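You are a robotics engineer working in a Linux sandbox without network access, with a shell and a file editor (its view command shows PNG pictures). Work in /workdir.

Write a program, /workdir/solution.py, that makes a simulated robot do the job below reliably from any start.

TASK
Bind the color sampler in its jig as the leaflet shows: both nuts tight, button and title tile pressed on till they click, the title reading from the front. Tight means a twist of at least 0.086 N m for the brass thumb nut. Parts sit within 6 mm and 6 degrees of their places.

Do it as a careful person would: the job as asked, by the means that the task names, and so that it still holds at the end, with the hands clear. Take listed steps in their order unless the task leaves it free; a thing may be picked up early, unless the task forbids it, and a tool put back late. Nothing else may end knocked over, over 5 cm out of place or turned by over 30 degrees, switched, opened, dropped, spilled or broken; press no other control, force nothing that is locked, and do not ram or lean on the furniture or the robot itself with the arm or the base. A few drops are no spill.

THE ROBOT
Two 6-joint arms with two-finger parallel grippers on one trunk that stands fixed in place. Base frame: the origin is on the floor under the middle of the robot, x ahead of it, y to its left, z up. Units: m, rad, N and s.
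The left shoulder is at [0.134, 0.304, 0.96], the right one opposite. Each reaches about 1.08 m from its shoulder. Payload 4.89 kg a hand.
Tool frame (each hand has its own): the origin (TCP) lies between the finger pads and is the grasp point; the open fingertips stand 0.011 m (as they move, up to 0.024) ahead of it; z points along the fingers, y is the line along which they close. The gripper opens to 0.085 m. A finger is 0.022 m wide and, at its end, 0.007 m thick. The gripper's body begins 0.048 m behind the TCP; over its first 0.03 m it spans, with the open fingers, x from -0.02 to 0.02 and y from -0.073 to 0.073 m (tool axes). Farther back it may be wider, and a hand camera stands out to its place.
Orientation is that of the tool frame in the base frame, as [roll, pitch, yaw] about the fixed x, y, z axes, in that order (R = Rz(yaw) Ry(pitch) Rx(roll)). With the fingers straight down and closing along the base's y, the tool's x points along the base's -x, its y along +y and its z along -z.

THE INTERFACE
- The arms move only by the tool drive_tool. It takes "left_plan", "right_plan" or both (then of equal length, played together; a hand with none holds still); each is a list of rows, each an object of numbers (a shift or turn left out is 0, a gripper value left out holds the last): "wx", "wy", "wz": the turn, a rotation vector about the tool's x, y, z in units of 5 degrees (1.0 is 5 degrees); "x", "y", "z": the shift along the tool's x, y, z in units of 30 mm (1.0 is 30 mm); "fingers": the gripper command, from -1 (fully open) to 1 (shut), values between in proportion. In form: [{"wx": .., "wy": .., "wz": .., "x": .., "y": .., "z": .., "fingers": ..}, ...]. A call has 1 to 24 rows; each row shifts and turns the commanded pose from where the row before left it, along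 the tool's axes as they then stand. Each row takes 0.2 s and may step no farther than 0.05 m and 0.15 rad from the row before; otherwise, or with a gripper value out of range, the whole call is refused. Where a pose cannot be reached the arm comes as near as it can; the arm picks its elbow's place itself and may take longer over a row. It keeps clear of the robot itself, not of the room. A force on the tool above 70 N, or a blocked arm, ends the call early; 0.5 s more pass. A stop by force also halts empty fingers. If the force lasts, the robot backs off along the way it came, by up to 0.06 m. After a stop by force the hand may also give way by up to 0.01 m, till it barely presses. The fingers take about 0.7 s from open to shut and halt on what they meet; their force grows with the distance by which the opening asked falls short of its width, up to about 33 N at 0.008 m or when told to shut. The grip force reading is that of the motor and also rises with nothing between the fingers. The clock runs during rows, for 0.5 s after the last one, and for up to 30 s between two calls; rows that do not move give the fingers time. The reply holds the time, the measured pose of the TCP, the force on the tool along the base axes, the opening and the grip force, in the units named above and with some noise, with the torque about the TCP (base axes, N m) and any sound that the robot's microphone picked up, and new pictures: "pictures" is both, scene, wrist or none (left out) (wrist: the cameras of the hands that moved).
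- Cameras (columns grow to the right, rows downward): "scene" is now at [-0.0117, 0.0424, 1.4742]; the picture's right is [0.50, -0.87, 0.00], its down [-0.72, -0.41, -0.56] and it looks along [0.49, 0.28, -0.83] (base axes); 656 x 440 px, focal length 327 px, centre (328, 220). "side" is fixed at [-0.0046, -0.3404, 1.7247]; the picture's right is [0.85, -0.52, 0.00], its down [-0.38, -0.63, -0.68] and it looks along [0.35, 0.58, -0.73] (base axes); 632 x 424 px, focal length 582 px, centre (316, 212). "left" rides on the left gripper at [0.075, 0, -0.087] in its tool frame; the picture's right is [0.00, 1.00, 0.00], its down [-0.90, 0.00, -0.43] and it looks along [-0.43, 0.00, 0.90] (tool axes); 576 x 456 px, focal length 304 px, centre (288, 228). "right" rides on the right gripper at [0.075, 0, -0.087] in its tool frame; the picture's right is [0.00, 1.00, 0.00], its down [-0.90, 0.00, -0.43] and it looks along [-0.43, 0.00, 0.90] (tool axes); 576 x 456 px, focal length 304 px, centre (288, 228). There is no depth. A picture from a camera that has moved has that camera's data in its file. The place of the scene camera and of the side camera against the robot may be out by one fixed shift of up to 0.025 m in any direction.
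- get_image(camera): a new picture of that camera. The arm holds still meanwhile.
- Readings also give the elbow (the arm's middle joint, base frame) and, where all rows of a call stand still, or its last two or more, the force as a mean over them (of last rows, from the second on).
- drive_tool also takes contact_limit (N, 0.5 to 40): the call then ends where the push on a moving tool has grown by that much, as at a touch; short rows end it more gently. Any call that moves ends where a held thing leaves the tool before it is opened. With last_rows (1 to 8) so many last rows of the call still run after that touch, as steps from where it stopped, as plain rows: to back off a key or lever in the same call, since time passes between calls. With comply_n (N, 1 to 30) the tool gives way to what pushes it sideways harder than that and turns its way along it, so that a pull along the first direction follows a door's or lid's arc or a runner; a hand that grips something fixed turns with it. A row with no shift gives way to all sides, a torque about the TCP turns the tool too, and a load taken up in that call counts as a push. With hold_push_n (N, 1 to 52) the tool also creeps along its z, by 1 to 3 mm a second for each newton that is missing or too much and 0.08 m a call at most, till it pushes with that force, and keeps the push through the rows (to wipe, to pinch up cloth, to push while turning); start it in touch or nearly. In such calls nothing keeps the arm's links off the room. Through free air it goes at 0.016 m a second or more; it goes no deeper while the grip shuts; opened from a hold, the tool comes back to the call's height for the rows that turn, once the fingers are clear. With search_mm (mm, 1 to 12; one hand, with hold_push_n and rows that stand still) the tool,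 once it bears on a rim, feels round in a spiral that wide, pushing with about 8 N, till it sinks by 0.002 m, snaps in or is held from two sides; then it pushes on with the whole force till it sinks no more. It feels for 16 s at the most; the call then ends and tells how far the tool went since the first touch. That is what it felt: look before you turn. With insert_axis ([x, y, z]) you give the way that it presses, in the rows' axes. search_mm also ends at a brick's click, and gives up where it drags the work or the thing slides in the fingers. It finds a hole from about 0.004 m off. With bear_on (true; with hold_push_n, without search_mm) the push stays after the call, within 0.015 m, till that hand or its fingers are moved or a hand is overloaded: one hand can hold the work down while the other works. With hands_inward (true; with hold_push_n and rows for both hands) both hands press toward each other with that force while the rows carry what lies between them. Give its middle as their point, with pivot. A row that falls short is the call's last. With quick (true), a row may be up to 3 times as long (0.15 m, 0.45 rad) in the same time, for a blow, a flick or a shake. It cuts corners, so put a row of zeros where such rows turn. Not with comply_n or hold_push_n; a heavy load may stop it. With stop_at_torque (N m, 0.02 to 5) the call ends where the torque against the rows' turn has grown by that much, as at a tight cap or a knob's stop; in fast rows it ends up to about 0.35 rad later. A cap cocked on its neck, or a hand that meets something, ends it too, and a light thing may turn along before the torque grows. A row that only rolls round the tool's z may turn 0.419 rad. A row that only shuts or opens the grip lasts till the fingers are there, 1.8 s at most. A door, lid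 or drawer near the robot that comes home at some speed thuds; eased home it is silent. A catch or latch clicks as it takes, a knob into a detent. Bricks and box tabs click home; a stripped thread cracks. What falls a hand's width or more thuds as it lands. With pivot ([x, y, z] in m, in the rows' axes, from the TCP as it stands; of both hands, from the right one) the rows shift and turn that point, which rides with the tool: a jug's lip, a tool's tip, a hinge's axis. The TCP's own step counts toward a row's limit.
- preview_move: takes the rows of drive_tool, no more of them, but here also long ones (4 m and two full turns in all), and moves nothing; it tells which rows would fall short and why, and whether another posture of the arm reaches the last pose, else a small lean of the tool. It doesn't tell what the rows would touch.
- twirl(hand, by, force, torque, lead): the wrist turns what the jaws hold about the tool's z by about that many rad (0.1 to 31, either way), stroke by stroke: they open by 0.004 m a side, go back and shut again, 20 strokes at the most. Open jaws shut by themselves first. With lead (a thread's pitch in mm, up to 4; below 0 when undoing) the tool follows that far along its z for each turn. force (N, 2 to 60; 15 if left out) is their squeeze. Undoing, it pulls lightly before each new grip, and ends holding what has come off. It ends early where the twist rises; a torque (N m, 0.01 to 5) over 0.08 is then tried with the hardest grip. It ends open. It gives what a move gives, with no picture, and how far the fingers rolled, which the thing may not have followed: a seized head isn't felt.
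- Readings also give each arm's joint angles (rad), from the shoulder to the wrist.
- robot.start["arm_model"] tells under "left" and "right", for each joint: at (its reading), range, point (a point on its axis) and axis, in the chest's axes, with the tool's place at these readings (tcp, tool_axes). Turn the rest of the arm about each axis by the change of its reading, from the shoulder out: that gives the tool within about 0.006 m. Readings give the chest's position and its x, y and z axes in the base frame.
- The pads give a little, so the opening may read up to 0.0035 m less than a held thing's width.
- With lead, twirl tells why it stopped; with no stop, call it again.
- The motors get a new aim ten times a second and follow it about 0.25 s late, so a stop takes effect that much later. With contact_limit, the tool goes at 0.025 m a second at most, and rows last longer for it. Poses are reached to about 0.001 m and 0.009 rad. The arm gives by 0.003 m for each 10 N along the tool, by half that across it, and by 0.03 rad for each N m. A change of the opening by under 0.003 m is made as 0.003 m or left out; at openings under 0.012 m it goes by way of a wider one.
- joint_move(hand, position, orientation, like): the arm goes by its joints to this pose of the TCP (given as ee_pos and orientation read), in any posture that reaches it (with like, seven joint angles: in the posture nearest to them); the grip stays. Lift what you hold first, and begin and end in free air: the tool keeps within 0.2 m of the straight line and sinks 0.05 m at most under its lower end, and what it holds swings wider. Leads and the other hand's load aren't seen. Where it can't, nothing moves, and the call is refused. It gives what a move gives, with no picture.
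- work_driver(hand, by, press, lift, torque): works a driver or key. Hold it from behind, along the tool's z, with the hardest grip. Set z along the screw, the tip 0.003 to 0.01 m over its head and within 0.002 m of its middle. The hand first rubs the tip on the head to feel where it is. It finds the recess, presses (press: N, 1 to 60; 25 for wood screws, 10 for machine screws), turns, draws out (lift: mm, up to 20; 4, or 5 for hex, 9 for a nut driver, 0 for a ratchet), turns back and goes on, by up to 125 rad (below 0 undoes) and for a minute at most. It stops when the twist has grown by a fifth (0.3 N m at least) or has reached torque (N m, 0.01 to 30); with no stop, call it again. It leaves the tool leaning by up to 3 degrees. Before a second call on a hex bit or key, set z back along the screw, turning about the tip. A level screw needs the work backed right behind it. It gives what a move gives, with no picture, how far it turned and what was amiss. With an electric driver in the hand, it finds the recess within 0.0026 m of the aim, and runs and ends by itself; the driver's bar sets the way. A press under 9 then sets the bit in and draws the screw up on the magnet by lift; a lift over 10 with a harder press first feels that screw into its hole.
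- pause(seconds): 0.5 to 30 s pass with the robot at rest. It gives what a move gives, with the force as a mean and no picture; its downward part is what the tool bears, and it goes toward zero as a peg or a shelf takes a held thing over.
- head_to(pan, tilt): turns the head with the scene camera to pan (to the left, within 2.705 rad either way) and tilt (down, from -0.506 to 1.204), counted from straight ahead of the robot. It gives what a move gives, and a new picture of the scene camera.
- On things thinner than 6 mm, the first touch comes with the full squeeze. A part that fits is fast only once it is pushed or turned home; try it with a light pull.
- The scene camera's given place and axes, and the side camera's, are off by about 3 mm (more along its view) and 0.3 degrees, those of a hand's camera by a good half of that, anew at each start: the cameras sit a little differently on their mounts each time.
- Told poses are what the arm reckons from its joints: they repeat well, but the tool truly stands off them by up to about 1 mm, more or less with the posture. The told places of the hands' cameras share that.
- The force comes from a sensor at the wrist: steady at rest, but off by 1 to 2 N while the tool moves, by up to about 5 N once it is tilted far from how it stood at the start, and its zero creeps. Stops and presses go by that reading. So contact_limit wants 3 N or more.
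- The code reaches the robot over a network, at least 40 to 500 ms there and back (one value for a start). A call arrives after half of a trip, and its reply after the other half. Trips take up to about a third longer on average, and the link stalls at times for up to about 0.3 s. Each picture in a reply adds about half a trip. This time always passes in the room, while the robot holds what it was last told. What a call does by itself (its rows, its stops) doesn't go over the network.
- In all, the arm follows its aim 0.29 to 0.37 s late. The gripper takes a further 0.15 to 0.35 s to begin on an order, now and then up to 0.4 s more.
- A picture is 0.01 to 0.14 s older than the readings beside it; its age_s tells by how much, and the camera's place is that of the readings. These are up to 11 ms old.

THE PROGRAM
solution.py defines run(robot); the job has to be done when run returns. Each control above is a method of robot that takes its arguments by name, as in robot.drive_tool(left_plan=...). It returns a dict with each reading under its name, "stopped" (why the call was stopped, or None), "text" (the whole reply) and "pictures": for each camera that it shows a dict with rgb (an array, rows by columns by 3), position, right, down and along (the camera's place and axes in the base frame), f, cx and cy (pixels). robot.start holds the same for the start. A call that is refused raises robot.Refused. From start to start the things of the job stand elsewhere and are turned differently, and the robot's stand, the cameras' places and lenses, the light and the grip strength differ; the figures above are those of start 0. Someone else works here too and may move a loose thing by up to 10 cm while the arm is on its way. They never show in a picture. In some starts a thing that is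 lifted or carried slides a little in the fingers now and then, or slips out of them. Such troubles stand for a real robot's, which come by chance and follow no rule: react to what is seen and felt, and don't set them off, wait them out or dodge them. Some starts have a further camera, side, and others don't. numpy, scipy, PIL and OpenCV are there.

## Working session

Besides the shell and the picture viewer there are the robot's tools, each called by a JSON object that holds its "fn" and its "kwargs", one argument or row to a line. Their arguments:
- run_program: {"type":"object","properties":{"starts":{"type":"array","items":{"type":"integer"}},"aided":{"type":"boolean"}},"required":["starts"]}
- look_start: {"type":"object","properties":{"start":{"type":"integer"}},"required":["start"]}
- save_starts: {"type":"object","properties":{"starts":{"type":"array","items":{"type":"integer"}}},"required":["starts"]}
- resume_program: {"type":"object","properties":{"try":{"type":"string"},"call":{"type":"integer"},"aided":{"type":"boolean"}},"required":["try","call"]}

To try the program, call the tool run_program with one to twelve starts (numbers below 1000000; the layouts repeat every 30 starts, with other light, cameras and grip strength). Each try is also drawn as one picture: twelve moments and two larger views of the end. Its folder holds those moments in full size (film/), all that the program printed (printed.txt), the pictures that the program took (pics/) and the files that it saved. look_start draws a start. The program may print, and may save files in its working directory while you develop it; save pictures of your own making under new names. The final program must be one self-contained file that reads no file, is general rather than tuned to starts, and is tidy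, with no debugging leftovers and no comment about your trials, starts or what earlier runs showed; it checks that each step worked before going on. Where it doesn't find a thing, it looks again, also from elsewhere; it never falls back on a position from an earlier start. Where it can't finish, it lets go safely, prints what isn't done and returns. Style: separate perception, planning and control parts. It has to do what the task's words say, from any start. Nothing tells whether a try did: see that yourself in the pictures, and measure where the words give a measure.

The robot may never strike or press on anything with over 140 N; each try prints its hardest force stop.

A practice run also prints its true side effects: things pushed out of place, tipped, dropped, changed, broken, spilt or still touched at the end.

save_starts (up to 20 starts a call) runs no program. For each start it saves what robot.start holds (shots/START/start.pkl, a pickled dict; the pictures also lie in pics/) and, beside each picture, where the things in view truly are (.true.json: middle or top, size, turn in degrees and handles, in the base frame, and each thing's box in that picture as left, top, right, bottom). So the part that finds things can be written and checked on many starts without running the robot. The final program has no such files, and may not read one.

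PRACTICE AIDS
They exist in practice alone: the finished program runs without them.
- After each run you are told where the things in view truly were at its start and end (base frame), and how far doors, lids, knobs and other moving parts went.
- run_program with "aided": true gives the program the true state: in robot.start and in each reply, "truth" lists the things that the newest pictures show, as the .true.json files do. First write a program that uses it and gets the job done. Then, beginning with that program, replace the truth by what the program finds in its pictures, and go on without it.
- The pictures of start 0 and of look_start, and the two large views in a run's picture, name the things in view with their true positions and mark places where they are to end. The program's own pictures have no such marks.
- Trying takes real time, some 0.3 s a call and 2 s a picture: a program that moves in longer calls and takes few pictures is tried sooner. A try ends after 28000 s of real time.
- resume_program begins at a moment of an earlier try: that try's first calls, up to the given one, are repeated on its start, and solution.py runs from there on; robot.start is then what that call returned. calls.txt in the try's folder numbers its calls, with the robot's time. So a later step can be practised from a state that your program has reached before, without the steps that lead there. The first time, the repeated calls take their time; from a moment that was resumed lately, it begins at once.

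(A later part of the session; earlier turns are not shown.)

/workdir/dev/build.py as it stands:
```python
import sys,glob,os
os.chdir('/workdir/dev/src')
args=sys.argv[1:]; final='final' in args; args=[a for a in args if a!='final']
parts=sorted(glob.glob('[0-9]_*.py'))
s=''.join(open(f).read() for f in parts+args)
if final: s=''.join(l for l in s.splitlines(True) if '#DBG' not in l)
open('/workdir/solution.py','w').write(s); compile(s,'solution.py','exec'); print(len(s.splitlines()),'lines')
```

{"fn": "run_program", "kwargs": {
  "starts": [137,107,77,47,126,66,36,125,65,35],
  "aided": true
}}

```text
start 137: the program ran to its end; ended at 142 s after 65 calls; force stops 0; side effects: none; picture: runs/027_start137/film.png
truly, at the start (base frame, m): blue painted leaf middle [0.463, 0.553, 0.757], turned -90.0 degrees; cream spacer strip middle [0.355, 0.376, 0.755], turned -94.0 degrees; green painted leaf middle [0.323, 0.0, 0.756], turned -90.0 degrees; cream spacer strip middle [0.361, 0.314, 0.755], turned -101.0 degrees; yellow painted leaf middle [0.337, 0.563, 0.757], turned -79.0 degrees; cream spacer strip middle [0.36, 0.265, 0.755], turned -90.0 degrees; orange painted leaf middle [0.444, -0.031, 0.757], turned -103.0 degrees; cream spacer strip middle [0.356, 0.203, 0.755], turned -90.0 degrees; red painted leaf middle [0.559, 0.56, 0.757], turned -89.0 degrees; cream spacer strip middle [0.36, 0.155, 0.755], turned -90.0 degrees; black front cover middle [0.545, -0.02, 0.758], turned -90.0 degrees; brass thumb nut middle [0.411, 0.445, 0.745], turned -146.0 degrees; brass thumb nut middle [0.565, 0.372, 0.745], turned -86.0 degrees; title tile middle [0.441, 0.123, 0.744], turned -90.0 degrees; teal button middle [0.547, 0.102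, 0.745], turned -101.0 degrees; black sample album middle [0.527, -0.303, 1.083], turned -90.0 degrees
truly, at the end (base frame, m): blue painted leaf middle [0.463, 0.553, 0.757], turned -90.0 degrees; cream spacer strip middle [0.355, 0.376, 0.755], turned -94.0 degrees; green painted leaf middle [0.345, -0.002, 0.757], turned -89.0 degrees; cream spacer strip middle [0.361, 0.314, 0.755], turned -101.0 degrees; yellow painted leaf middle [0.337, 0.563, 0.757], turned -79.0 degrees; cream spacer strip middle [0.36, 0.265, 0.755], turned -90.0 degrees; orange painted leaf middle [0.444, -0.031, 0.757], turned -103.0 degrees; cream spacer strip middle [0.356, 0.203, 0.755], turned -90.0 degrees; red painted leaf middle [0.559, 0.56, 0.757], turned -89.0 degrees; cream spacer strip middle [0.36, 0.155, 0.755], turned -90.0 degrees; black front cover middle [0.545, -0.02, 0.758], turned -90.0 degrees; brass thumb nut middle [0.411, 0.445, 0.745], turned -146.0 degrees; brass thumb nut middle [0.565, 0.372, 0.745], turned -86.0 degrees; title tile middle [0.441, 0.123, 0.744], turned -90.0 degrees; teal button middle [0.547, 0.102, 0.745], turned -101.0 degrees; black sample album middle [0.527, -0.303, 1.083], turned -90.0 degrees
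picked green leaf <[323.26   0.96 756.12] h89.78 lean[  0.46 -28.53]> <[343.96   0.   770.45] h91.10 lean[-0.11 -0.09]>
The sampler is bound.

start 107: the program ran to its end; ended at 135 s after 65 calls; force stops 0; side effects: none; picture: runs/027_start107/film.png
truly, at the start (base frame, m): blue painted leaf middle [0.463, 0.553, 0.757], turned -90.0 degrees; cream spacer strip middle [0.355, 0.376, 0.755], turned -94.0 degrees; green painted leaf middle [0.323, 0.0, 0.756], turned -90.0 degrees; cream spacer strip middle [0.361, 0.314, 0.755], turned -101.0 degrees; yellow painted leaf middle [0.337, 0.563, 0.757], turned -79.0 degrees; cream spacer strip middle [0.36, 0.265, 0.755], turned -90.0 degrees; orange painted leaf middle [0.444, -0.031, 0.757], turned -103.0 degrees; cream spacer strip middle [0.356, 0.203, 0.755], turned -90.0 degrees; red painted leaf middle [0.559, 0.56, 0.757], turned -89.0 degrees; cream spacer strip middle [0.36, 0.155, 0.755], turned -90.0 degrees; black front cover middle [0.545, -0.02, 0.758], turned -90.0 degrees; brass thumb nut middle [0.411, 0.445, 0.745], turned -146.0 degrees; brass thumb nut middle [0.565, 0.372, 0.745], turned -86.0 degrees; title tile middle [0.441, 0.123, 0.744], turned -90.0 degrees; teal button middle [0.547, 0.102, 0.745], turned -101.0 degrees; black sample album middle [0.527, -0.303, 1.083], turned -90.0 degrees
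truly, at the end (base frame, m): blue painted leaf middle [0.463, 0.553, 0.757], turned -90.0 degrees; cream spacer strip middle [0.355, 0.376, 0.755], turned -94.0 degrees; green painted leaf middle [0.346, -0.001, 0.757], turned -89.0 degrees; cream spacer strip middle [0.361, 0.314, 0.755], turned -101.0 degrees; yellow painted leaf middle [0.337, 0.563, 0.757], turned -79.0 degrees; cream spacer strip middle [0.36, 0.265, 0.755], turned -90.0 degrees; orange painted leaf middle [0.444, -0.031, 0.757], turned -103.0 degrees; cream spacer strip middle [0.356, 0.203, 0.755], turned -90.0 degrees; red painted leaf middle [0.559, 0.56, 0.757], turned -89.0 degrees; cream spacer strip middle [0.36, 0.155, 0.755], turned -90.0 degrees; black front cover middle [0.545, -0.02, 0.758], turned -90.0 degrees; brass thumb nut middle [0.411, 0.445, 0.745], turned -146.0 degrees; brass thumb nut middle [0.565, 0.372, 0.745], turned -86.0 degrees; title tile middle [0.441, 0.123, 0.744], turned -90.0 degrees; teal button middle [0.547, 0.102, 0.745], turned -101.0 degrees; black sample album middle [0.527, -0.303, 1.083], turned -90.0 degrees
picked green leaf <[323.19  -0.51 754.46] h89.97 lean[  0.28 -28.77]> <[345.78  -2.2  769.51] h91.33 lean[-0.    0.21]>
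The sampler is bound.

start 77: the program ran to its end; ended at 154 s after 65 calls; force stops 0; side effects: none; picture: runs/027_start77/film.png
truly, at the start (base frame, m): blue painted leaf middle [0.463, 0.553, 0.757], turned -90.0 degrees; cream spacer strip middle [0.355, 0.376, 0.755], turned -94.0 degrees; green painted leaf middle [0.323, 0.0, 0.756], turned -90.0 degrees; cream spacer strip middle [0.361, 0.314, 0.755], turned -101.0 degrees; yellow painted leaf middle [0.337, 0.563, 0.757], turned -79.0 degrees; cream spacer strip middle [0.36, 0.265, 0.755], turned -90.0 degrees; orange painted leaf middle [0.444, -0.031, 0.757], turned -103.0 degrees; cream spacer strip middle [0.356, 0.203, 0.755], turned -90.0 degrees; red painted leaf middle [0.559, 0.56, 0.757], turned -89.0 degrees; cream spacer strip middle [0.36, 0.155, 0.755], turned -90.0 degrees; black front cover middle [0.545, -0.02, 0.758], turned -90.0 degrees; brass thumb nut middle [0.411, 0.445, 0.745], turned -146.0 degrees; brass thumb nut middle [0.565, 0.372, 0.745], turned -86.0 degrees; title tile middle [0.441, 0.123, 0.744], turned -90.0 degrees; teal button middle [0.547, 0.102, 0.745], turned -101.0 degrees; black sample album middle [0.527, -0.303, 1.083], turned -90.0 degrees
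truly, at the end (base frame, m): blue painted leaf middle [0.463, 0.553, 0.757], turned -90.0 degrees; cream spacer strip middle [0.355, 0.376, 0.755], turned -94.0 degrees; green painted leaf middle [0.345, -0.002, 0.757], turned -88.0 degrees; cream spacer strip middle [0.361, 0.314, 0.755], turned -101.0 degrees; yellow painted leaf middle [0.337, 0.563, 0.757], turned -79.0 degrees; cream spacer strip middle [0.36, 0.265, 0.755], turned -90.0 degrees; orange painted leaf middle [0.444, -0.031, 0.757], turned -103.0 degrees; cream spacer strip middle [0.356, 0.203, 0.755], turned -90.0 degrees; red painted leaf middle [0.559, 0.56, 0.757], turned -89.0 degrees; cream spacer strip middle [0.36, 0.155, 0.755], turned -90.0 degrees; black front cover middle [0.545, -0.02, 0.758], turned -90.0 degrees; brass thumb nut middle [0.411, 0.445, 0.745], turned -146.0 degrees; brass thumb nut middle [0.565, 0.372, 0.745], turned -86.0 degrees; title tile middle [0.441, 0.123, 0.744], turned -90.0 degrees; teal button middle [0.547, 0.102, 0.745], turned -101.0 degrees; black sample album middle [0.527, -0.303, 1.083], turned -90.0 degrees
picked green leaf <[324.01  -0.57 755.79] h90.13 lean[ -0.08 -28.55]> <[345.84  -2.28 771.22] h91.67 lean[-0.    0.09]>
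The sampler is bound.

start 47: the program ran to its end; ended at 130 s after 66 calls; force stops 0; side effects: none; picture: runs/027_start47/film.png
truly, at the start (base frame, m): blue painted leaf middle [0.463, 0.553, 0.757], turned -90.0 degrees; cream spacer strip middle [0.355, 0.376, 0.755], turned -94.0 degrees; green painted leaf middle [0.323, 0.0, 0.756], turned -90.0 degrees; cream spacer strip middle [0.361, 0.314, 0.755], turned -101.0 degrees; yellow painted leaf middle [0.337, 0.563, 0.757], turned -79.0 degrees; cream spacer strip middle [0.36, 0.265, 0.755], turned -90.0 degrees; orange painted leaf middle [0.444, -0.031, 0.757], turned -103.0 degrees; cream spacer strip middle [0.356, 0.203, 0.755], turned -90.0 degrees; red painted leaf middle [0.559, 0.56, 0.757], turned -89.0 degrees; cream spacer strip middle [0.36, 0.155, 0.755], turned -90.0 degrees; black front cover middle [0.545, -0.02, 0.758], turned -90.0 degrees; brass thumb nut middle [0.411, 0.445, 0.745], turned -146.0 degrees; brass thumb nut middle [0.565, 0.372, 0.745], turned -86.0 degrees; title tile middle [0.441, 0.123, 0.744], turned -90.0 degrees; teal button middle [0.547, 0.102, 0.745], turned -101.0 degrees; black sample album middle [0.527, -0.303, 1.083], turned -90.0 degrees
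truly, at the end (base frame, m): blue painted leaf middle [0.463, 0.553, 0.757], turned -90.0 degrees; cream spacer strip middle [0.355, 0.376, 0.755], turned -94.0 degrees; green painted leaf middle [0.343, -0.002, 0.757], turned -89.0 degrees; cream spacer strip middle [0.361, 0.314, 0.755], turned -101.0 degrees; yellow painted leaf middle [0.337, 0.563, 0.757], turned -79.0 degrees; cream spacer strip middle [0.36, 0.265, 0.755], turned -90.0 degrees; orange painted leaf middle [0.444, -0.031, 0.757], turned -103.0 degrees; cream spacer strip middle [0.356, 0.203, 0.755], turned -90.0 degrees; red painted leaf middle [0.559, 0.56, 0.757], turned -89.0 degrees; cream spacer strip middle [0.36, 0.155, 0.755], turned -90.0 degrees; black front cover middle [0.545, -0.02, 0.758], turned -90.0 degrees; brass thumb nut middle [0.411, 0.445, 0.745], turned -146.0 degrees; brass thumb nut middle [0.565, 0.372, 0.745], turned -86.0 degrees; title tile middle [0.441, 0.123, 0.744], turned -90.0 degrees; teal button middle [0.547, 0.102, 0.745], turned -101.0 degrees; black sample album middle [0.527, -0.303, 1.083], turned -90.0 degrees
picked green leaf <[322.42  -1.03 755.74] h89.96 lean[  0.05 -28.59]> <[342.2   -2.56 770.3 ] h90.41 lean[-0.    0.21]>
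The sampler is bound.

start 126: the program ran to its end; ended at 133 s after 65 calls; force stops 0; side effects: none; picture: runs/027_start126/film.png
truly, at the start (base frame, m): blue painted leaf middle [0.465, 0.586, 0.757], turned -88.0 degrees; cream spacer strip middle [0.36, 0.425, 0.755], turned -90.0 degrees; green painted leaf middle [0.323, 0.043, 0.757], turned -91.0 degrees; cream spacer strip middle [0.356, 0.364, 0.755], turned -96.0 degrees; yellow painted leaf middle [0.362, 0.606, 0.757], turned -86.0 degrees; cream spacer strip middle [0.36, 0.315, 0.755], turned -90.0 degrees; orange painted leaf middle [0.45, 0.019, 0.757], turned -87.0 degrees; cream spacer strip middle [0.359, 0.247, 0.755], turned -86.0 degrees; red painted leaf middle [0.545, 0.6, 0.757], turned -90.0 degrees; cream spacer strip middle [0.363, 0.205, 0.755], turned -90.0 degrees; black front cover middle [0.545, 0.03, 0.758], turned -90.0 degrees; brass thumb nut middle [0.564, 0.366, 0.745], turned -57.0 degrees; brass thumb nut middle [0.491, 0.455, 0.745], turned -115.0 degrees; title tile middle [0.451, 0.156, 0.744], turned 133.0 degrees; teal button middle [0.522, 0.187, 0.745], turned -72.0 degrees; black sample album middle [0.535, -0.373, 1.088], turned -90.0 degrees
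truly, at the end (base frame, m): blue painted leaf middle [0.465, 0.586, 0.757], turned -88.0 degrees; cream spacer strip middle [0.36, 0.425, 0.755], turned -90.0 degrees; green painted leaf middle [0.343, 0.042, 0.757], turned -90.0 degrees; cream spacer strip middle [0.356, 0.364, 0.755], turned -96.0 degrees; yellow painted leaf middle [0.362, 0.606, 0.757], turned -86.0 degrees; cream spacer strip middle [0.36, 0.315, 0.755], turned -90.0 degrees; orange painted leaf middle [0.45, 0.019, 0.757], turned -87.0 degrees; cream spacer strip middle [0.359, 0.247, 0.755], turned -86.0 degrees; red painted leaf middle [0.545, 0.6, 0.757], turned -90.0 degrees; cream spacer strip middle [0.363, 0.205, 0.755], turned -90.0 degrees; black front cover middle [0.545, 0.03, 0.758], turned -90.0 degrees; brass thumb nut middle [0.564, 0.366, 0.745], turned -57.0 degrees; brass thumb nut middle [0.491, 0.455, 0.745], turned -115.0 degrees; title tile middle [0.451, 0.156, 0.744], turned 133.0 degrees; teal button middle [0.522, 0.187, 0.745], turned -72.0 degrees; black sample album middle [0.535, -0.373, 1.088], turned -90.0 degrees
picked green leaf <[325.19  42.45 756.83] h89.34 lean[  0.24 -28.08]> <[345.58  41.   770.46] h90.47 lean[-0.11 -0.03]>
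The sampler is bound.

start 66: the program ran to its end; ended at 138 s after 65 calls; force stops 0; side effects: none; picture: runs/027_start66/film.png
truly, at the start (base frame, m): blue painted leaf middle [0.465, 0.586, 0.757], turned -88.0 degrees; cream spacer strip middle [0.36, 0.425, 0.755], turned -90.0 degrees; green painted leaf middle [0.323, 0.043, 0.757], turned -91.0 degrees; cream spacer strip middle [0.356, 0.364, 0.755], turned -96.0 degrees; yellow painted leaf middle [0.362, 0.606, 0.757], turned -86.0 degrees; cream spacer strip middle [0.36, 0.315, 0.755], turned -90.0 degrees; orange painted leaf middle [0.45, 0.019, 0.757], turned -87.0 degrees; cream spacer strip middle [0.359, 0.247, 0.755], turned -86.0 degrees; red painted leaf middle [0.545, 0.6, 0.757], turned -90.0 degrees; cream spacer strip middle [0.363, 0.205, 0.755], turned -90.0 degrees; black front cover middle [0.545, 0.03, 0.758], turned -90.0 degrees; brass thumb nut middle [0.564, 0.366, 0.745], turned -57.0 degrees; brass thumb nut middle [0.491, 0.455, 0.745], turned -115.0 degrees; title tile middle [0.451, 0.156, 0.744], turned 133.0 degrees; teal button middle [0.522, 0.187, 0.745], turned -72.0 degrees; green sample album middle [0.539, -0.329, 1.122], turned -90.0 degrees
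truly, at the end (base frame, m): blue painted leaf middle [0.465, 0.586, 0.757], turned -88.0 degrees; cream spacer strip middle [0.36, 0.425, 0.755], turned -90.0 degrees; green painted leaf middle [0.345, 0.041, 0.757], turned -90.0 degrees; cream spacer strip middle [0.356, 0.364, 0.755], turned -96.0 degrees; yellow painted leaf middle [0.362, 0.606, 0.757], turned -86.0 degrees; cream spacer strip middle [0.36, 0.315, 0.755], turned -90.0 degrees; orange painted leaf middle [0.45, 0.019, 0.757], turned -87.0 degrees; cream spacer strip middle [0.359, 0.247, 0.755], turned -86.0 degrees; red painted leaf middle [0.545, 0.6, 0.757], turned -90.0 degrees; cream spacer strip middle [0.363, 0.205, 0.755], turned -90.0 degrees; black front cover middle [0.545, 0.03, 0.758], turned -90.0 degrees; brass thumb nut middle [0.564, 0.366, 0.745], turned -57.0 degrees; brass thumb nut middle [0.491, 0.455, 0.745], turned -115.0 degrees; title tile middle [0.451, 0.156, 0.744], turned 133.0 degrees; teal button middle [0.522, 0.187, 0.745], turned -72.0 degrees; green sample album middle [0.539, -0.329, 1.122], turned -90.0 degrees
picked green leaf <[323.56  43.41 755.22] h89.34 lean[  0.49 -27.93]> <[344.57  42.18 770.1 ] h90.41 lean[-0.    0.09]>
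The sampler is bound.

start 36: the program ran to its end; ended at 162 s after 65 calls; force stops 0; side effects: none; picture: runs/027_start36/film.png
truly, at the start (base frame, m): blue painted leaf middle [0.465, 0.586, 0.757], turned -88.0 degrees; cream spacer strip middle [0.36, 0.425, 0.755], turned -90.0 degrees; green painted leaf middle [0.323, 0.043, 0.757], turned -91.0 degrees; cream spacer strip middle [0.356, 0.364, 0.755], turned -96.0 degrees; yellow painted leaf middle [0.362, 0.606, 0.757], turned -86.0 degrees; cream spacer strip middle [0.36, 0.315, 0.755], turned -90.0 degrees; orange painted leaf middle [0.45, 0.019, 0.757], turned -87.0 degrees; cream spacer strip middle [0.359, 0.247, 0.755], turned -86.0 degrees; red painted leaf middle [0.545, 0.6, 0.757], turned -90.0 degrees; cream spacer strip middle [0.363, 0.205, 0.755], turned -90.0 degrees; black front cover middle [0.545, 0.03, 0.758], turned -90.0 degrees; brass thumb nut middle [0.564, 0.366, 0.745], turned -57.0 degrees; brass thumb nut middle [0.491, 0.455, 0.745], turned -115.0 degrees; title tile middle [0.451, 0.156, 0.744], turned 133.0 degrees; teal button middle [0.522, 0.187, 0.745], turned -72.0 degrees; black sample album middle [0.535, -0.373, 1.088], turned -90.0 degrees
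truly, at the end (base frame, m): blue painted leaf middle [0.465, 0.586, 0.757], turned -88.0 degrees; cream spacer strip middle [0.36, 0.425, 0.755], turned -90.0 degrees; green painted leaf middle [0.342, 0.042, 0.757], turned -90.0 degrees; cream spacer strip middle [0.356, 0.364, 0.755], turned -96.0 degrees; yellow painted leaf middle [0.362, 0.606, 0.757], turned -86.0 degrees; cream spacer strip middle [0.36, 0.315, 0.755], turned -90.0 degrees; orange painted leaf middle [0.45, 0.019, 0.757], turned -87.0 degrees; cream spacer strip middle [0.359, 0.247, 0.755], turned -86.0 degrees; red painted leaf middle [0.545, 0.6, 0.757], turned -90.0 degrees; cream spacer strip middle [0.363, 0.205, 0.755], turned -90.0 degrees; black front cover middle [0.545, 0.03, 0.758], turned -90.0 degrees; brass thumb nut middle [0.491, 0.455, 0.745], turned -115.0 degrees; title tile middle [0.451, 0.156, 0.744], turned 133.0 degrees; teal button middle [0.522, 0.187, 0.745], turned -72.0 degrees; black sample album middle [0.535, -0.373, 1.088], turned -90.0 degrees; green sample album middle [0.539, -0.329, 1.122], turned -90.0 degrees
picked green leaf <[322.81  42.81 755.43] h89.32 lean[  0.17 -28.43]> <[342.35  41.43 770.16] h90.24 lean[-0.    0.03]>
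The sampler is bound.

start 125: the program ran to its end; ended at 145 s after 84 calls; force stops 0; side effects: none; picture: runs/027_start125/film.png
truly, at the start (base frame, m): blue painted leaf middle [0.429, 0.615, 0.757], turned -88.0 degrees; cream spacer strip middle [0.36, 0.425, 0.755], turned -90.0 degrees; green painted leaf middle [0.346, 0.029, 0.757], turned -91.0 degrees; cream spacer strip middle [0.356, 0.368, 0.755], turned -93.0 degrees; yellow painted leaf middle [0.322, 0.577, 0.756], turned -88.0 degrees; cream spacer strip middle [0.356, 0.312, 0.755], turned -93.0 degrees; orange painted leaf middle [0.438, 0.011, 0.757], turned -97.0 degrees; cream spacer strip middle [0.36, 0.257, 0.755], turned -100.0 degrees; red painted leaf middle [0.545, 0.6, 0.757], turned -90.0 degrees; cream spacer strip middle [0.357, 0.197, 0.755], turned -86.0 degrees; black front cover middle [0.545, 0.03, 0.758], turned -90.0 degrees; brass thumb nut middle [0.41, 0.472, 0.745], turned -108.0 degrees; brass thumb nut middle [0.482, 0.46, 0.745], turned -121.0 degrees; title tile middle [0.43, 0.14, 0.744], turned -55.0 degrees; teal button middle [0.563, 0.277, 0.745], turned -100.0 degrees; black sample album middle [0.527, -0.253, 1.083], turned -90.0 degrees
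truly, at the end (base frame, m): blue painted leaf middle [0.429, 0.615, 0.757], turned -88.0 degrees; cream spacer strip middle [0.36, 0.425, 0.755], turned -90.0 degrees; green painted leaf middle [0.346, 0.029, 0.757], turned -91.0 degrees; cream spacer strip middle [0.356, 0.368, 0.755], turned -93.0 degrees; yellow painted leaf middle [0.348, 0.579, 0.757], turned -92.0 degrees; cream spacer strip middle [0.356, 0.312, 0.755], turned -93.0 degrees; orange painted leaf middle [0.438, 0.011, 0.757], turned -97.0 degrees; cream spacer strip middle [0.36, 0.257, 0.755], turned -100.0 degrees; red painted leaf middle [0.545, 0.6, 0.757], turned -90.0 degrees; cream spacer strip middle [0.357, 0.197, 0.755], turned -86.0 degrees; black front cover middle [0.545, 0.03, 0.758], turned -90.0 degrees; brass thumb nut middle [0.41, 0.472, 0.745], turned -108.0 degrees; brass thumb nut middle [0.482, 0.46, 0.745], turned -121.0 degrees; title tile middle [0.43, 0.14, 0.744], turned -55.0 degrees; teal button middle [0.563, 0.277, 0.745], turned -100.0 degrees; black sample album middle [0.527, -0.253, 1.083], turned -90.0 degrees
picked yellow leaf <[321.98 577.06 754.74] h92.11 lean[ -0.13 -24.62]> <[346.69 579.51 770.37] h87.72 lean[0.12 0.09]>
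The sampler is bound.

start 65: the program ran to its end; ended at 162 s after 84 calls; force stops 0; side effects: none; picture: runs/027_start65/film.png
truly, at the start (base frame, m): blue painted leaf middle [0.429, 0.615, 0.757], turned -88.0 degrees; cream spacer strip middle [0.36, 0.425, 0.755], turned -90.0 degrees; green painted leaf middle [0.346, 0.029, 0.757], turned -91.0 degrees; cream spacer strip middle [0.356, 0.368, 0.755], turned -93.0 degrees; yellow painted leaf middle [0.322, 0.577, 0.756], turned -88.0 degrees; cream spacer strip middle [0.356, 0.312, 0.755], turned -93.0 degrees; orange painted leaf middle [0.438, 0.011, 0.757], turned -97.0 degrees; cream spacer strip middle [0.36, 0.257, 0.755], turned -100.0 degrees; red painted leaf middle [0.545, 0.6, 0.757], turned -90.0 degrees; cream spacer strip middle [0.357, 0.197, 0.755], turned -86.0 degrees; black front cover middle [0.545, 0.03, 0.758], turned -90.0 degrees; brass thumb nut middle [0.41, 0.472, 0.745], turned -108.0 degrees; brass thumb nut middle [0.482, 0.46, 0.745], turned -121.0 degrees; title tile middle [0.43, 0.14, 0.744], turned -55.0 degrees; teal button middle [0.563, 0.277, 0.745], turned -100.0 degrees; black sample album middle [0.535, -0.373, 1.088], turned -90.0 degrees
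truly, at the end (base frame, m): blue painted leaf middle [0.429, 0.615, 0.757], turned -88.0 degrees; cream spacer strip middle [0.36, 0.425, 0.755], turned -90.0 degrees; green painted leaf middle [0.346, 0.029, 0.757], turned -91.0 degrees; cream spacer strip middle [0.356, 0.368, 0.755], turned -93.0 degrees; yellow painted leaf middle [0.344, 0.579, 0.757], turned -93.0 degrees; cream spacer strip middle [0.356, 0.312, 0.755], turned -93.0 degrees; orange painted leaf middle [0.438, 0.011, 0.757], turned -97.0 degrees; cream spacer strip middle [0.36, 0.257, 0.755], turned -100.0 degrees; red painted leaf middle [0.545, 0.6, 0.757], turned -90.0 degrees; cream spacer strip middle [0.357, 0.197, 0.755], turned -86.0 degrees; black front cover middle [0.545, 0.03, 0.758], turned -90.0 degrees; brass thumb nut middle [0.41, 0.472, 0.745], turned -108.0 degrees; brass thumb nut middle [0.482, 0.46, 0.745], turned -121.0 degrees; title tile middle [0.43, 0.14, 0.744], turned -55.0 degrees; teal button middle [0.563, 0.277, 0.745], turned -100.0 degrees; black sample album middle [0.535, -0.373, 1.088], turned -90.0 degrees
picked yellow leaf <[321.84 577.   755.19] h92.26 lean[  0.07 -24.71]> <[343.24 579.21 769.63] h87.38 lean[-0.23 -0.02]>
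The sampler is bound.

start 35: the program ran to its end; ended at 165 s after 84 calls; force stops 0; side effects: none; picture: runs/027_start35/film.png
truly, at the start (base frame, m): blue painted leaf middle [0.429, 0.615, 0.757], turned -88.0 degrees; cream spacer strip middle [0.36, 0.425, 0.755], turned -90.0 degrees; green painted leaf middle [0.346, 0.029, 0.757], turned -91.0 degrees; cream spacer strip middle [0.356, 0.368, 0.755], turned -93.0 degrees; yellow painted leaf middle [0.322, 0.577, 0.756], turned -88.0 degrees; cream spacer strip middle [0.356, 0.312, 0.755], turned -93.0 degrees; orange painted leaf middle [0.438, 0.011, 0.757], turned -97.0 degrees; cream spacer strip middle [0.36, 0.257, 0.755], turned -100.0 degrees; red painted leaf middle [0.545, 0.6, 0.757], turned -90.0 degrees; cream spacer strip middle [0.357, 0.197, 0.755], turned -86.0 degrees; black front cover middle [0.545, 0.03, 0.758], turned -90.0 degrees; brass thumb nut middle [0.41, 0.472, 0.745], turned -108.0 degrees; brass thumb nut middle [0.482, 0.46, 0.745], turned -121.0 degrees; title tile middle [0.43, 0.14, 0.744], turned -55.0 degrees; teal button middle [0.563, 0.277, 0.745], turned -100.0 degrees; black sample album middle [0.535, -0.373, 1.088], turned -90.0 degrees
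truly, at the end (base frame, m): blue painted leaf middle [0.429, 0.615, 0.757], turned -88.0 degrees; cream spacer strip middle [0.36, 0.425, 0.755], turned -90.0 degrees; green painted leaf middle [0.346, 0.029, 0.757], turned -91.0 degrees; cream spacer strip middle [0.356, 0.368, 0.755], turned -93.0 degrees; yellow painted leaf middle [0.347, 0.579, 0.757], turned -92.0 degrees; cream spacer strip middle [0.356, 0.312, 0.755], turned -93.0 degrees; orange painted leaf middle [0.438, 0.011, 0.757], turned -97.0 degrees; cream spacer strip middle [0.36, 0.257, 0.755], turned -100.0 degrees; red painted leaf middle [0.545, 0.6, 0.757], turned -90.0 degrees; cream spacer strip middle [0.357, 0.197, 0.755], turned -86.0 degrees; black front cover middle [0.545, 0.03, 0.758], turned -90.0 degrees; brass thumb nut middle [0.41, 0.472, 0.745], turned -108.0 degrees; brass thumb nut middle [0.482, 0.46, 0.745], turned -121.0 degrees; title tile middle [0.43, 0.14, 0.744], turned -55.0 degrees; teal button middle [0.563, 0.277, 0.745], turned -100.0 degrees; black sample album middle [0.535, -0.373, 1.088], turned -90.0 degrees
picked yellow leaf <[322.4  575.97 754.86] h92.49 lean[ -0.2  -24.95]> <[346.78 578.83 771.96] h88.29 lean[0.12 0.02]>
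The sampler is bound.
```

```bash
cd /workdir && python3 dev/build.py dropper.py && python3 -m py_compile solution.py
```

```text
1634 lines
```

{"fn": "run_program", "kwargs": {
  "starts": [120,121,126,137,110],
  "aided": true
}}

```text
start 120: the program ran to its end; ended at 3161 s after 1489 calls; force stops 1, the hardest at 70 N; side effects: none; picture: runs/028_start120/film.png
truly, at the start (base frame, m): blue painted leaf middle [0.458, 0.635, 0.757], turned -84.0 degrees; cream spacer strip middle [0.36, 0.475, 0.755], turned -90.0 degrees; green painted leaf middle [0.367, 0.099, 0.757], turned -98.0 degrees; cream spacer strip middle [0.365, 0.428, 0.755], turned -96.0 degrees; yellow painted leaf middle [0.342, 0.669, 0.757], turned -95.0 degrees; cream spacer strip middle [0.359, 0.38, 0.755], turned -101.0 degrees; orange painted leaf middle [0.46, 0.072, 0.757], turned -89.0 degrees; cream spacer strip middle [0.355, 0.328, 0.755], turned -90.0 degrees; red painted leaf middle [0.546, 0.636, 0.757], turned -87.0 degrees; cream spacer strip middle [0.36, 0.244, 0.755], turned -95.0 degrees; black front cover middle [0.545, 0.08, 0.758], turned -90.0 degrees; brass thumb nut middle [0.551, 0.414, 0.745], turned -12.0 degrees; brass thumb nut middle [0.468, 0.484, 0.745], turned -88.0 degrees; title tile middle [0.444, 0.224, 0.744], turned -106.0 degrees; teal button middle [0.563, 0.269, 0.745], turned -103.0 degrees; black sample album middle [0.535, -0.323, 1.088], turned -90.0 degrees
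truly, at the end (base frame, m): blue painted leaf middle [0.49, 0.364, 0.756], turned -90.0 degrees; cream spacer strip middle [0.49, 0.433, 0.781], turned -89.0 degrees; green painted leaf middle [0.49, 0.365, 0.762], turned -90.0 degrees; cream spacer strip middle [0.49, 0.433, 0.763], turned -91.0 degrees; yellow painted leaf middle [0.49, 0.365, 0.768], turned -90.0 degrees; cream spacer strip middle [0.49, 0.433, 0.757], turned -90.0 degrees; orange painted leaf middle [0.491, 0.364, 0.774], turned -89.0 degrees; cream spacer strip middle [0.49, 0.432, 0.769], turned -89.0 degrees; red painted leaf middle [0.491, 0.365, 0.78], turned -89.0 degrees; cream spacer strip middle [0.49, 0.432, 0.775], turned -89.0 degrees; black front cover middle [0.49, 0.365, 0.787], turned -89.0 degrees; brass thumb nut middle [0.594, 0.391, 0.747], turned -61.0 degrees; brass thumb nut middle [0.471, 0.433, 0.792], turned -121.0 degrees; title tile middle [0.444, 0.224, 0.744], turned -106.0 degrees; teal button middle [0.563, 0.269, 0.745], turned -103.0 degrees; black sample album middle [0.535, -0.323, 1.088], turned -90.0 degrees
Trying to stack the blue leaf: the blue leaf slipped out of the fingers.
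Trying to stack the spacer: the spacer slipped out of the fingers.
Trying to stack the green leaf: the green leaf slipped out of the fingers.
Trying to stack the spacer: the spacer slipped out of the fingers.
Trying to stack the yellow leaf: the yellow leaf slipped out of the fingers.
Trying to stack the yellow leaf: the fingers missed the yellow leaf.
Trying to stack the spacer: the spacer slipped out of the fingers.
Trying to stack the orange leaf: the orange leaf slipped out of the fingers.
Trying to stack the spacer: the spacer slipped out of the fingers.
Trying to stack the red leaf: the red leaf slipped out of the fingers.
Trying to stack the spacer: the spacer slipped out of the fingers.
Trying to stack the front cover: the front cover slipped out of the fingers.
Trying to screw on the first nut: the nut slipped out of the fingers.
Trying to screw on the second nut: the nut slipped out of the fingers.
Trying to screw on the second nut: no nut was found.
Trying to screw on the second nut: no nut was found.
Trying to screw on the second nut: no nut was found.
Trying to screw on the second nut: no nut was found.
Trying to screw on the second nut: no nut was found.
Trying to screw on the second nut: no nut was found.
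Trying to screw on the second nut: no nut was found.
Not done: screw on the second nut; make sure of the first nut; press on the button; press on the title tile

start 121: the program ran to its end; ended at 2292 s after 1179 calls; force stops 1, the hardest at 70 N; side effects: none; picture: runs/028_start121/film.png
truly, at the start (base frame, m): blue painted leaf middle [0.458, 0.6, 0.757], turned -93.0 degrees; cream spacer strip middle [0.361, 0.438, 0.755], turned -86.0 degrees; green painted leaf middle [0.351, 0.039, 0.757], turned -94.0 degrees; cream spacer strip middle [0.361, 0.36, 0.755], turned -91.0 degrees; yellow painted leaf middle [0.356, 0.593, 0.757], turned -94.0 degrees; cream spacer strip middle [0.359, 0.316, 0.755], turned -88.0 degrees; orange painted leaf middle [0.451, 0.033, 0.757], turned -96.0 degrees; cream spacer strip middle [0.358, 0.26, 0.755], turned -94.0 degrees; red painted leaf middle [0.545, 0.6, 0.757], turned -90.0 degrees; cream spacer strip middle [0.357, 0.194, 0.755], turned -89.0 degrees; black front cover middle [0.545, 0.03, 0.758], turned -90.0 degrees; brass thumb nut middle [0.505, 0.433, 0.745], turned -86.0 degrees; brass thumb nut middle [0.422, 0.415, 0.745], turned -63.0 degrees; title tile middle [0.43, 0.156, 0.744], turned -84.0 degrees; teal button middle [0.424, 0.229, 0.745], turned -123.0 degrees; green sample album middle [0.539, -0.329, 1.122], turned -90.0 degrees
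truly, at the end (base frame, m): blue painted leaf middle [0.492, 0.315, 0.756], turned -89.0 degrees; cream spacer strip middle [0.49, 0.383, 0.775], turned -89.0 degrees; green painted leaf middle [0.492, 0.315, 0.762], turned -89.0 degrees; cream spacer strip middle [0.491, 0.383, 0.757], turned -89.0 degrees; yellow painted leaf middle [0.49, 0.315, 0.768], turned -90.0 degrees; cream spacer strip middle [0.491, 0.383, 0.763], turned -90.0 degrees; orange painted leaf middle [0.49, 0.315, 0.774], turned -90.0 degrees; cream spacer strip middle [0.49, 0.383, 0.769], turned -90.0 degrees; red painted leaf middle [0.49, 0.315, 0.78], turned -89.0 degrees; cream spacer strip middle [0.49, 0.383, 0.781], turned -90.0 degrees; black front cover middle [0.489, 0.314, 0.787], turned -90.0 degrees; brass thumb nut middle [0.471, 0.383, 0.792], turned -101.0 degrees; brass thumb nut middle [0.383, 0.407, 0.748], turned -64.0 degrees; title tile middle [0.43, 0.156, 0.744], turned -84.0 degrees; teal button middle [0.424, 0.229, 0.745], turned -123.0 degrees; green sample album middle [0.539, -0.329, 1.122], turned -90.0 degrees
Trying to stack the blue leaf: the blue leaf slipped out of the fingers.
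Trying to stack the spacer: the spacer slipped out of the fingers.
Trying to stack the green leaf: the green leaf slipped out of the fingers.
Trying to stack the spacer: the spacer slipped out of the fingers.
Trying to stack the yellow leaf: the yellow leaf slipped out of the fingers.
Trying to stack the spacer: the spacer slipped out of the fingers.
Trying to stack the spacer: the fingertips met nothing.
Trying to stack the orange leaf: the orange leaf slipped out of the fingers.
Trying to stack the spacer: the spacer slipped out of the fingers.
Trying to stack the spacer: the fingers missed the spacer.
Trying to stack the red leaf: the red leaf slipped out of the fingers.
Trying to stack the spacer: the spacer slipped out of the fingers.
Trying to stack the front cover: the front cover slipped out of the fingers.
Trying to screw on the first nut: the nut slipped out of the fingers.
Trying to screw on the second nut: no nut was found.
Trying to screw on the second nut: no nut was found.
Trying to screw on the second nut: no nut was found.
Trying to screw on the second nut: no nut was found.
Trying to screw on the second nut: no nut was found.
Trying to screw on the second nut: no nut was found.
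Trying to screw on the second nut: no nut was found.
Trying to screw on the second nut: no nut was found.
Not done: screw on the second nut; make sure of the first nut; press on the button; press on the title tile

start 126: the program ran to its end; ended at 1926 s after 1082 calls; force stops 1, the hardest at 70 N; side effects: none; picture: runs/028_start126/film.png
truly, at the start (base frame, m): blue painted leaf middle [0.465, 0.586, 0.757], turned -88.0 degrees; cream spacer strip middle [0.36, 0.425, 0.755], turned -90.0 degrees; green painted leaf middle [0.323, 0.043, 0.757], turned -91.0 degrees; cream spacer strip middle [0.356, 0.364, 0.755], turned -96.0 degrees; yellow painted leaf middle [0.362, 0.606, 0.757], turned -86.0 degrees; cream spacer strip middle [0.36, 0.315, 0.755], turned -90.0 degrees; orange painted leaf middle [0.45, 0.019, 0.757], turned -87.0 degrees; cream spacer strip middle [0.359, 0.247, 0.755], turned -86.0 degrees; red painted leaf middle [0.545, 0.6, 0.757], turned -90.0 degrees; cream spacer strip middle [0.363, 0.205, 0.755], turned -90.0 degrees; black front cover middle [0.545, 0.03, 0.758], turned -90.0 degrees; brass thumb nut middle [0.564, 0.366, 0.745], turned -57.0 degrees; brass thumb nut middle [0.491, 0.455, 0.745], turned -115.0 degrees; title tile middle [0.451, 0.156, 0.744], turned 133.0 degrees; teal button middle [0.522, 0.187, 0.745], turned -72.0 degrees; black sample album middle [0.535, -0.373, 1.088], turned -90.0 degrees
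truly, at the end (base frame, m): blue painted leaf middle [0.491, 0.316, 0.756], turned -90.0 degrees; cream spacer strip middle [0.491, 0.384, 0.778], turned -90.0 degrees; green painted leaf middle [0.491, 0.316, 0.762], turned -90.0 degrees; cream spacer strip middle [0.49, 0.384, 0.763], turned -90.0 degrees; yellow painted leaf middle [0.491, 0.316, 0.768], turned -90.0 degrees; cream spacer strip middle [0.49, 0.384, 0.757], turned 90.0 degrees; orange painted leaf middle [0.481, 0.231, 0.774], turned -89.0 degrees; cream spacer strip middle [0.49, 0.384, 0.769], turned -90.0 degrees; red painted leaf middle [0.489, 0.315, 0.777], turned -90.0 degrees; cream spacer strip middle [0.49, 0.384, 0.772], turned -90.0 degrees; black front cover middle [0.545, 0.03, 0.758], turned -90.0 degrees; brass thumb nut middle [0.564, 0.366, 0.745], turned -57.0 degrees; brass thumb nut middle [0.491, 0.455, 0.745], turned -115.0 degrees; title tile middle [0.451, 0.156, 0.744], turned 133.0 degrees; teal button middle [0.522, 0.187, 0.745], turned -72.0 degrees; black sample album middle [0.535, -0.373, 1.088], turned -90.0 degrees
Trying to stack the blue leaf: the blue leaf slipped out of the fingers.
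Trying to stack the spacer: the spacer slipped out of the fingers.
Trying to stack the green leaf: the green leaf slipped out of the fingers.
Trying to stack the spacer: the spacer slipped out of the fingers.
Trying to stack the yellow leaf: the yellow leaf slipped out of the fingers.
Trying to stack the yellow leaf: the fingers missed the yellow leaf.
Trying to stack the yellow leaf: the fingers missed the yellow leaf.
Trying to stack the spacer: the spacer slipped out of the fingers.
Trying to stack the orange leaf: the orange leaf slipped out of the fingers.
Trying to stack the spacer: the spacer slipped out of the fingers.
Trying to stack the spacer: the fingers missed the spacer.
Trying to stack the red leaf: the red leaf slipped out of the fingers.
Trying to stack the red leaf: the red leaf is not down on the stack.
Trying to stack the red leaf: the fingers missed the red leaf.
Trying to stack the spacer: the spacer slipped out of the fingers.
Trying to stack the spacer: the spacer slipped out of the fingers.
Trying to stack the spacer: the spacer is not down on the stack.
Trying to stack the spacer: the fingers missed the spacer.
Trying to stack the spacer: the fingers missed the spacer.
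Trying to stack the spacer: the fingers missed the spacer.
Trying to stack the spacer: the fingers missed the spacer.
Trying to stack the spacer: the fingers missed the spacer.
Not done: stack the spacer; stack the front cover; screw on the first nut; screw on the second nut; make sure of the first nut; press on the button; press on the title tile

start 137: the program ran to its end; ended at 2469 s after 1103 calls; force stops 0; side effects: none; picture: runs/028_start137/film.png
truly, at the start (base frame, m): blue painted leaf middle [0.463, 0.553, 0.757], turned -90.0 degrees; cream spacer strip middle [0.355, 0.376, 0.755], turned -94.0 degrees; green painted leaf middle [0.323, 0.0, 0.756], turned -90.0 degrees; cream spacer strip middle [0.361, 0.314, 0.755], turned -101.0 degrees; yellow painted leaf middle [0.337, 0.563, 0.757], turned -79.0 degrees; cream spacer strip middle [0.36, 0.265, 0.755], turned -90.0 degrees; orange painted leaf middle [0.444, -0.031, 0.757], turned -103.0 degrees; cream spacer strip middle [0.356, 0.203, 0.755], turned -90.0 degrees; red painted leaf middle [0.559, 0.56, 0.757], turned -89.0 degrees; cream spacer strip middle [0.36, 0.155, 0.755], turned -90.0 degrees; black front cover middle [0.545, -0.02, 0.758], turned -90.0 degrees; brass thumb nut middle [0.411, 0.445, 0.745], turned -146.0 degrees; brass thumb nut middle [0.565, 0.372, 0.745], turned -86.0 degrees; title tile middle [0.441, 0.123, 0.744], turned -90.0 degrees; teal button middle [0.547, 0.102, 0.745], turned -101.0 degrees; black sample album middle [0.527, -0.303, 1.083], turned -90.0 degrees
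truly, at the end (base frame, m): blue painted leaf middle [0.491, 0.264, 0.756], turned -90.0 degrees; cream spacer strip middle [0.491, 0.332, 0.775], turned -90.0 degrees; green painted leaf middle [0.49, 0.264, 0.762], turned -90.0 degrees; cream spacer strip middle [0.49, 0.332, 0.757], turned -90.0 degrees; yellow painted leaf middle [0.491, 0.265, 0.768], turned -90.0 degrees; cream spacer strip middle [0.491, 0.332, 0.763], turned 90.0 degrees; orange painted leaf middle [0.49, 0.264, 0.774], turned -90.0 degrees; cream spacer strip middle [0.491, 0.333, 0.769], turned -90.0 degrees; red painted leaf middle [0.49, 0.265, 0.78], turned -90.0 degrees; cream spacer strip middle [0.49, 0.332, 0.781], turned 91.0 degrees; black front cover middle [0.49, 0.264, 0.787], turned -90.0 degrees; brass thumb nut middle [0.471, 0.333, 0.792], turned 151.0 degrees; brass thumb nut middle [0.509, 0.333, 0.792], turned -95.0 degrees; title tile middle [0.49, 0.264, 0.791], turned -90.0 degrees; teal button middle [0.491, 0.206, 0.792], turned -97.0 degrees; black sample album middle [0.527, -0.303, 1.083], turned -90.0 degrees
Trying to stack the blue leaf: the blue leaf slipped out of the fingers.
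Trying to stack the spacer: the spacer slipped out of the fingers.
Trying to stack the green leaf: the green leaf slipped out of the fingers.
Trying to stack the spacer: the spacer slipped out of the fingers.
Trying to stack the yellow leaf: the yellow leaf slipped out of the fingers.
Trying to stack the spacer: the spacer slipped out of the fingers.
Trying to stack the orange leaf: the orange leaf slipped out of the fingers.
Trying to stack the spacer: the spacer slipped out of the fingers.
Trying to stack the red leaf: the red leaf slipped out of the fingers.
Trying to stack the spacer: the spacer slipped out of the fingers.
Trying to stack the front cover: the front cover slipped out of the fingers.
Trying to screw on the first nut: the nut slipped out of the fingers.
Trying to screw on the second nut: the nut slipped out of the fingers.
Trying to press on the button: the button slipped out of the fingers.
Trying to press on the title tile: the title tile slipped out of the fingers.
The sampler is bound.

start 110: the program ran to its end; ended at 2800 s after 1476 calls; force stops 1, the hardest at 70 N; side effects: none; picture: runs/028_start110/film.png
truly, at the start (base frame, m): blue painted leaf middle [0.451, 0.627, 0.757], turned -88.0 degrees; cream spacer strip middle [0.36, 0.475, 0.755], turned -90.0 degrees; green painted leaf middle [0.354, 0.086, 0.757], turned -84.0 degrees; cream spacer strip middle [0.36, 0.42, 0.755], turned -90.0 degrees; yellow painted leaf middle [0.355, 0.633, 0.757], turned -83.0 degrees; cream spacer strip middle [0.366, 0.371, 0.755], turned -94.0 degrees; orange painted leaf middle [0.45, 0.08, 0.757], turned -92.0 degrees; cream spacer strip middle [0.355, 0.317, 0.755], turned -91.0 degrees; red painted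 leaf middle [0.545, 0.65, 0.757], turned -90.0 degrees; cream spacer strip middle [0.364, 0.244, 0.755], turned -81.0 degrees; black front cover middle [0.545, 0.08, 0.758], turned -90.0 degrees; brass thumb nut middle [0.307, 0.452, 0.745], turned -91.0 degrees; brass thumb nut middle [0.464, 0.499, 0.745], turned -106.0 degrees; title tile middle [0.447, 0.208, 0.744], turned -103.0 degrees; teal button middle [0.536, 0.217, 0.745], turned -57.0 degrees; green sample album middle [0.539, -0.279, 1.122], turned -90.0 degrees
truly, at the end (base frame, m): blue painted leaf middle [0.49, 0.365, 0.756], turned -90.0 degrees; cream spacer strip middle [0.49, 0.433, 0.775], turned -89.0 degrees; green painted leaf middle [0.489, 0.365, 0.762], turned -90.0 degrees; cream spacer strip middle [0.49, 0.433, 0.769], turned -90.0 degrees; yellow painted leaf middle [0.49, 0.364, 0.768], turned -90.0 degrees; cream spacer strip middle [0.49, 0.433, 0.757], turned -90.0 degrees; orange painted leaf middle [0.491, 0.364, 0.774], turned -90.0 degrees; cream spacer strip middle [0.49, 0.432, 0.781], turned -90.0 degrees; red painted leaf middle [0.49, 0.364, 0.78], turned -90.0 degrees; cream spacer strip middle [0.49, 0.433, 0.763], turned -90.0 degrees; black front cover middle [0.49, 0.365, 0.787], turned -90.0 degrees; brass thumb nut middle [0.384, 0.388, 0.747], turned -111.0 degrees; brass thumb nut middle [0.471, 0.433, 0.792], turned -166.0 degrees; title tile middle [0.447, 0.208, 0.744], turned -103.0 degrees; teal button middle [0.536, 0.217, 0.745], turned -57.0 degrees; black back cover middle [0.49, 0.365, 0.772], turned -90.0 degrees
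Trying to stack the blue leaf: the blue leaf slipped out of the fingers.
Trying to stack the spacer: the spacer slipped out of the fingers.
Trying to stack the green leaf: the green leaf slipped out of the fingers.
Trying to stack the spacer: the spacer slipped out of the fingers.
Trying to stack the spacer: the spacer did not go over the posts.
Trying to stack the yellow leaf: the yellow leaf slipped out of the fingers.
Trying to stack the yellow leaf: the fingers missed the yellow leaf.
Trying to stack the spacer: the fingers missed the spacer.
Trying to stack the spacer: the spacer is no longer where it was.
Trying to stack the orange leaf: the orange leaf slipped out of the fingers.
Trying to stack the spacer: the spacer slipped out of the fingers.
Trying to stack the red leaf: the red leaf slipped out of the fingers.
Trying to stack the spacer: the spacer slipped out of the fingers.
Trying to stack the spacer: the fingers missed the spacer.
Trying to stack the front cover: the front cover slipped out of the fingers.
Trying to screw on the first nut: the nut slipped out of the fingers.
Trying to screw on the second nut: the nut slipped out of the fingers.
Trying to screw on the second nut: no nut was found.
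Trying to screw on the second nut: no nut was found.
Trying to screw on the second nut: no nut was found.
Trying to screw on the second nut: no nut was found.
Trying to screw on the second nut: no nut was found.
Trying to screw on the second nut: no nut was found.
Trying to screw on the second nut: no nut was found.
Not done: screw on the second nut; make sure of the first nut; press on the button; press on the title tile
```

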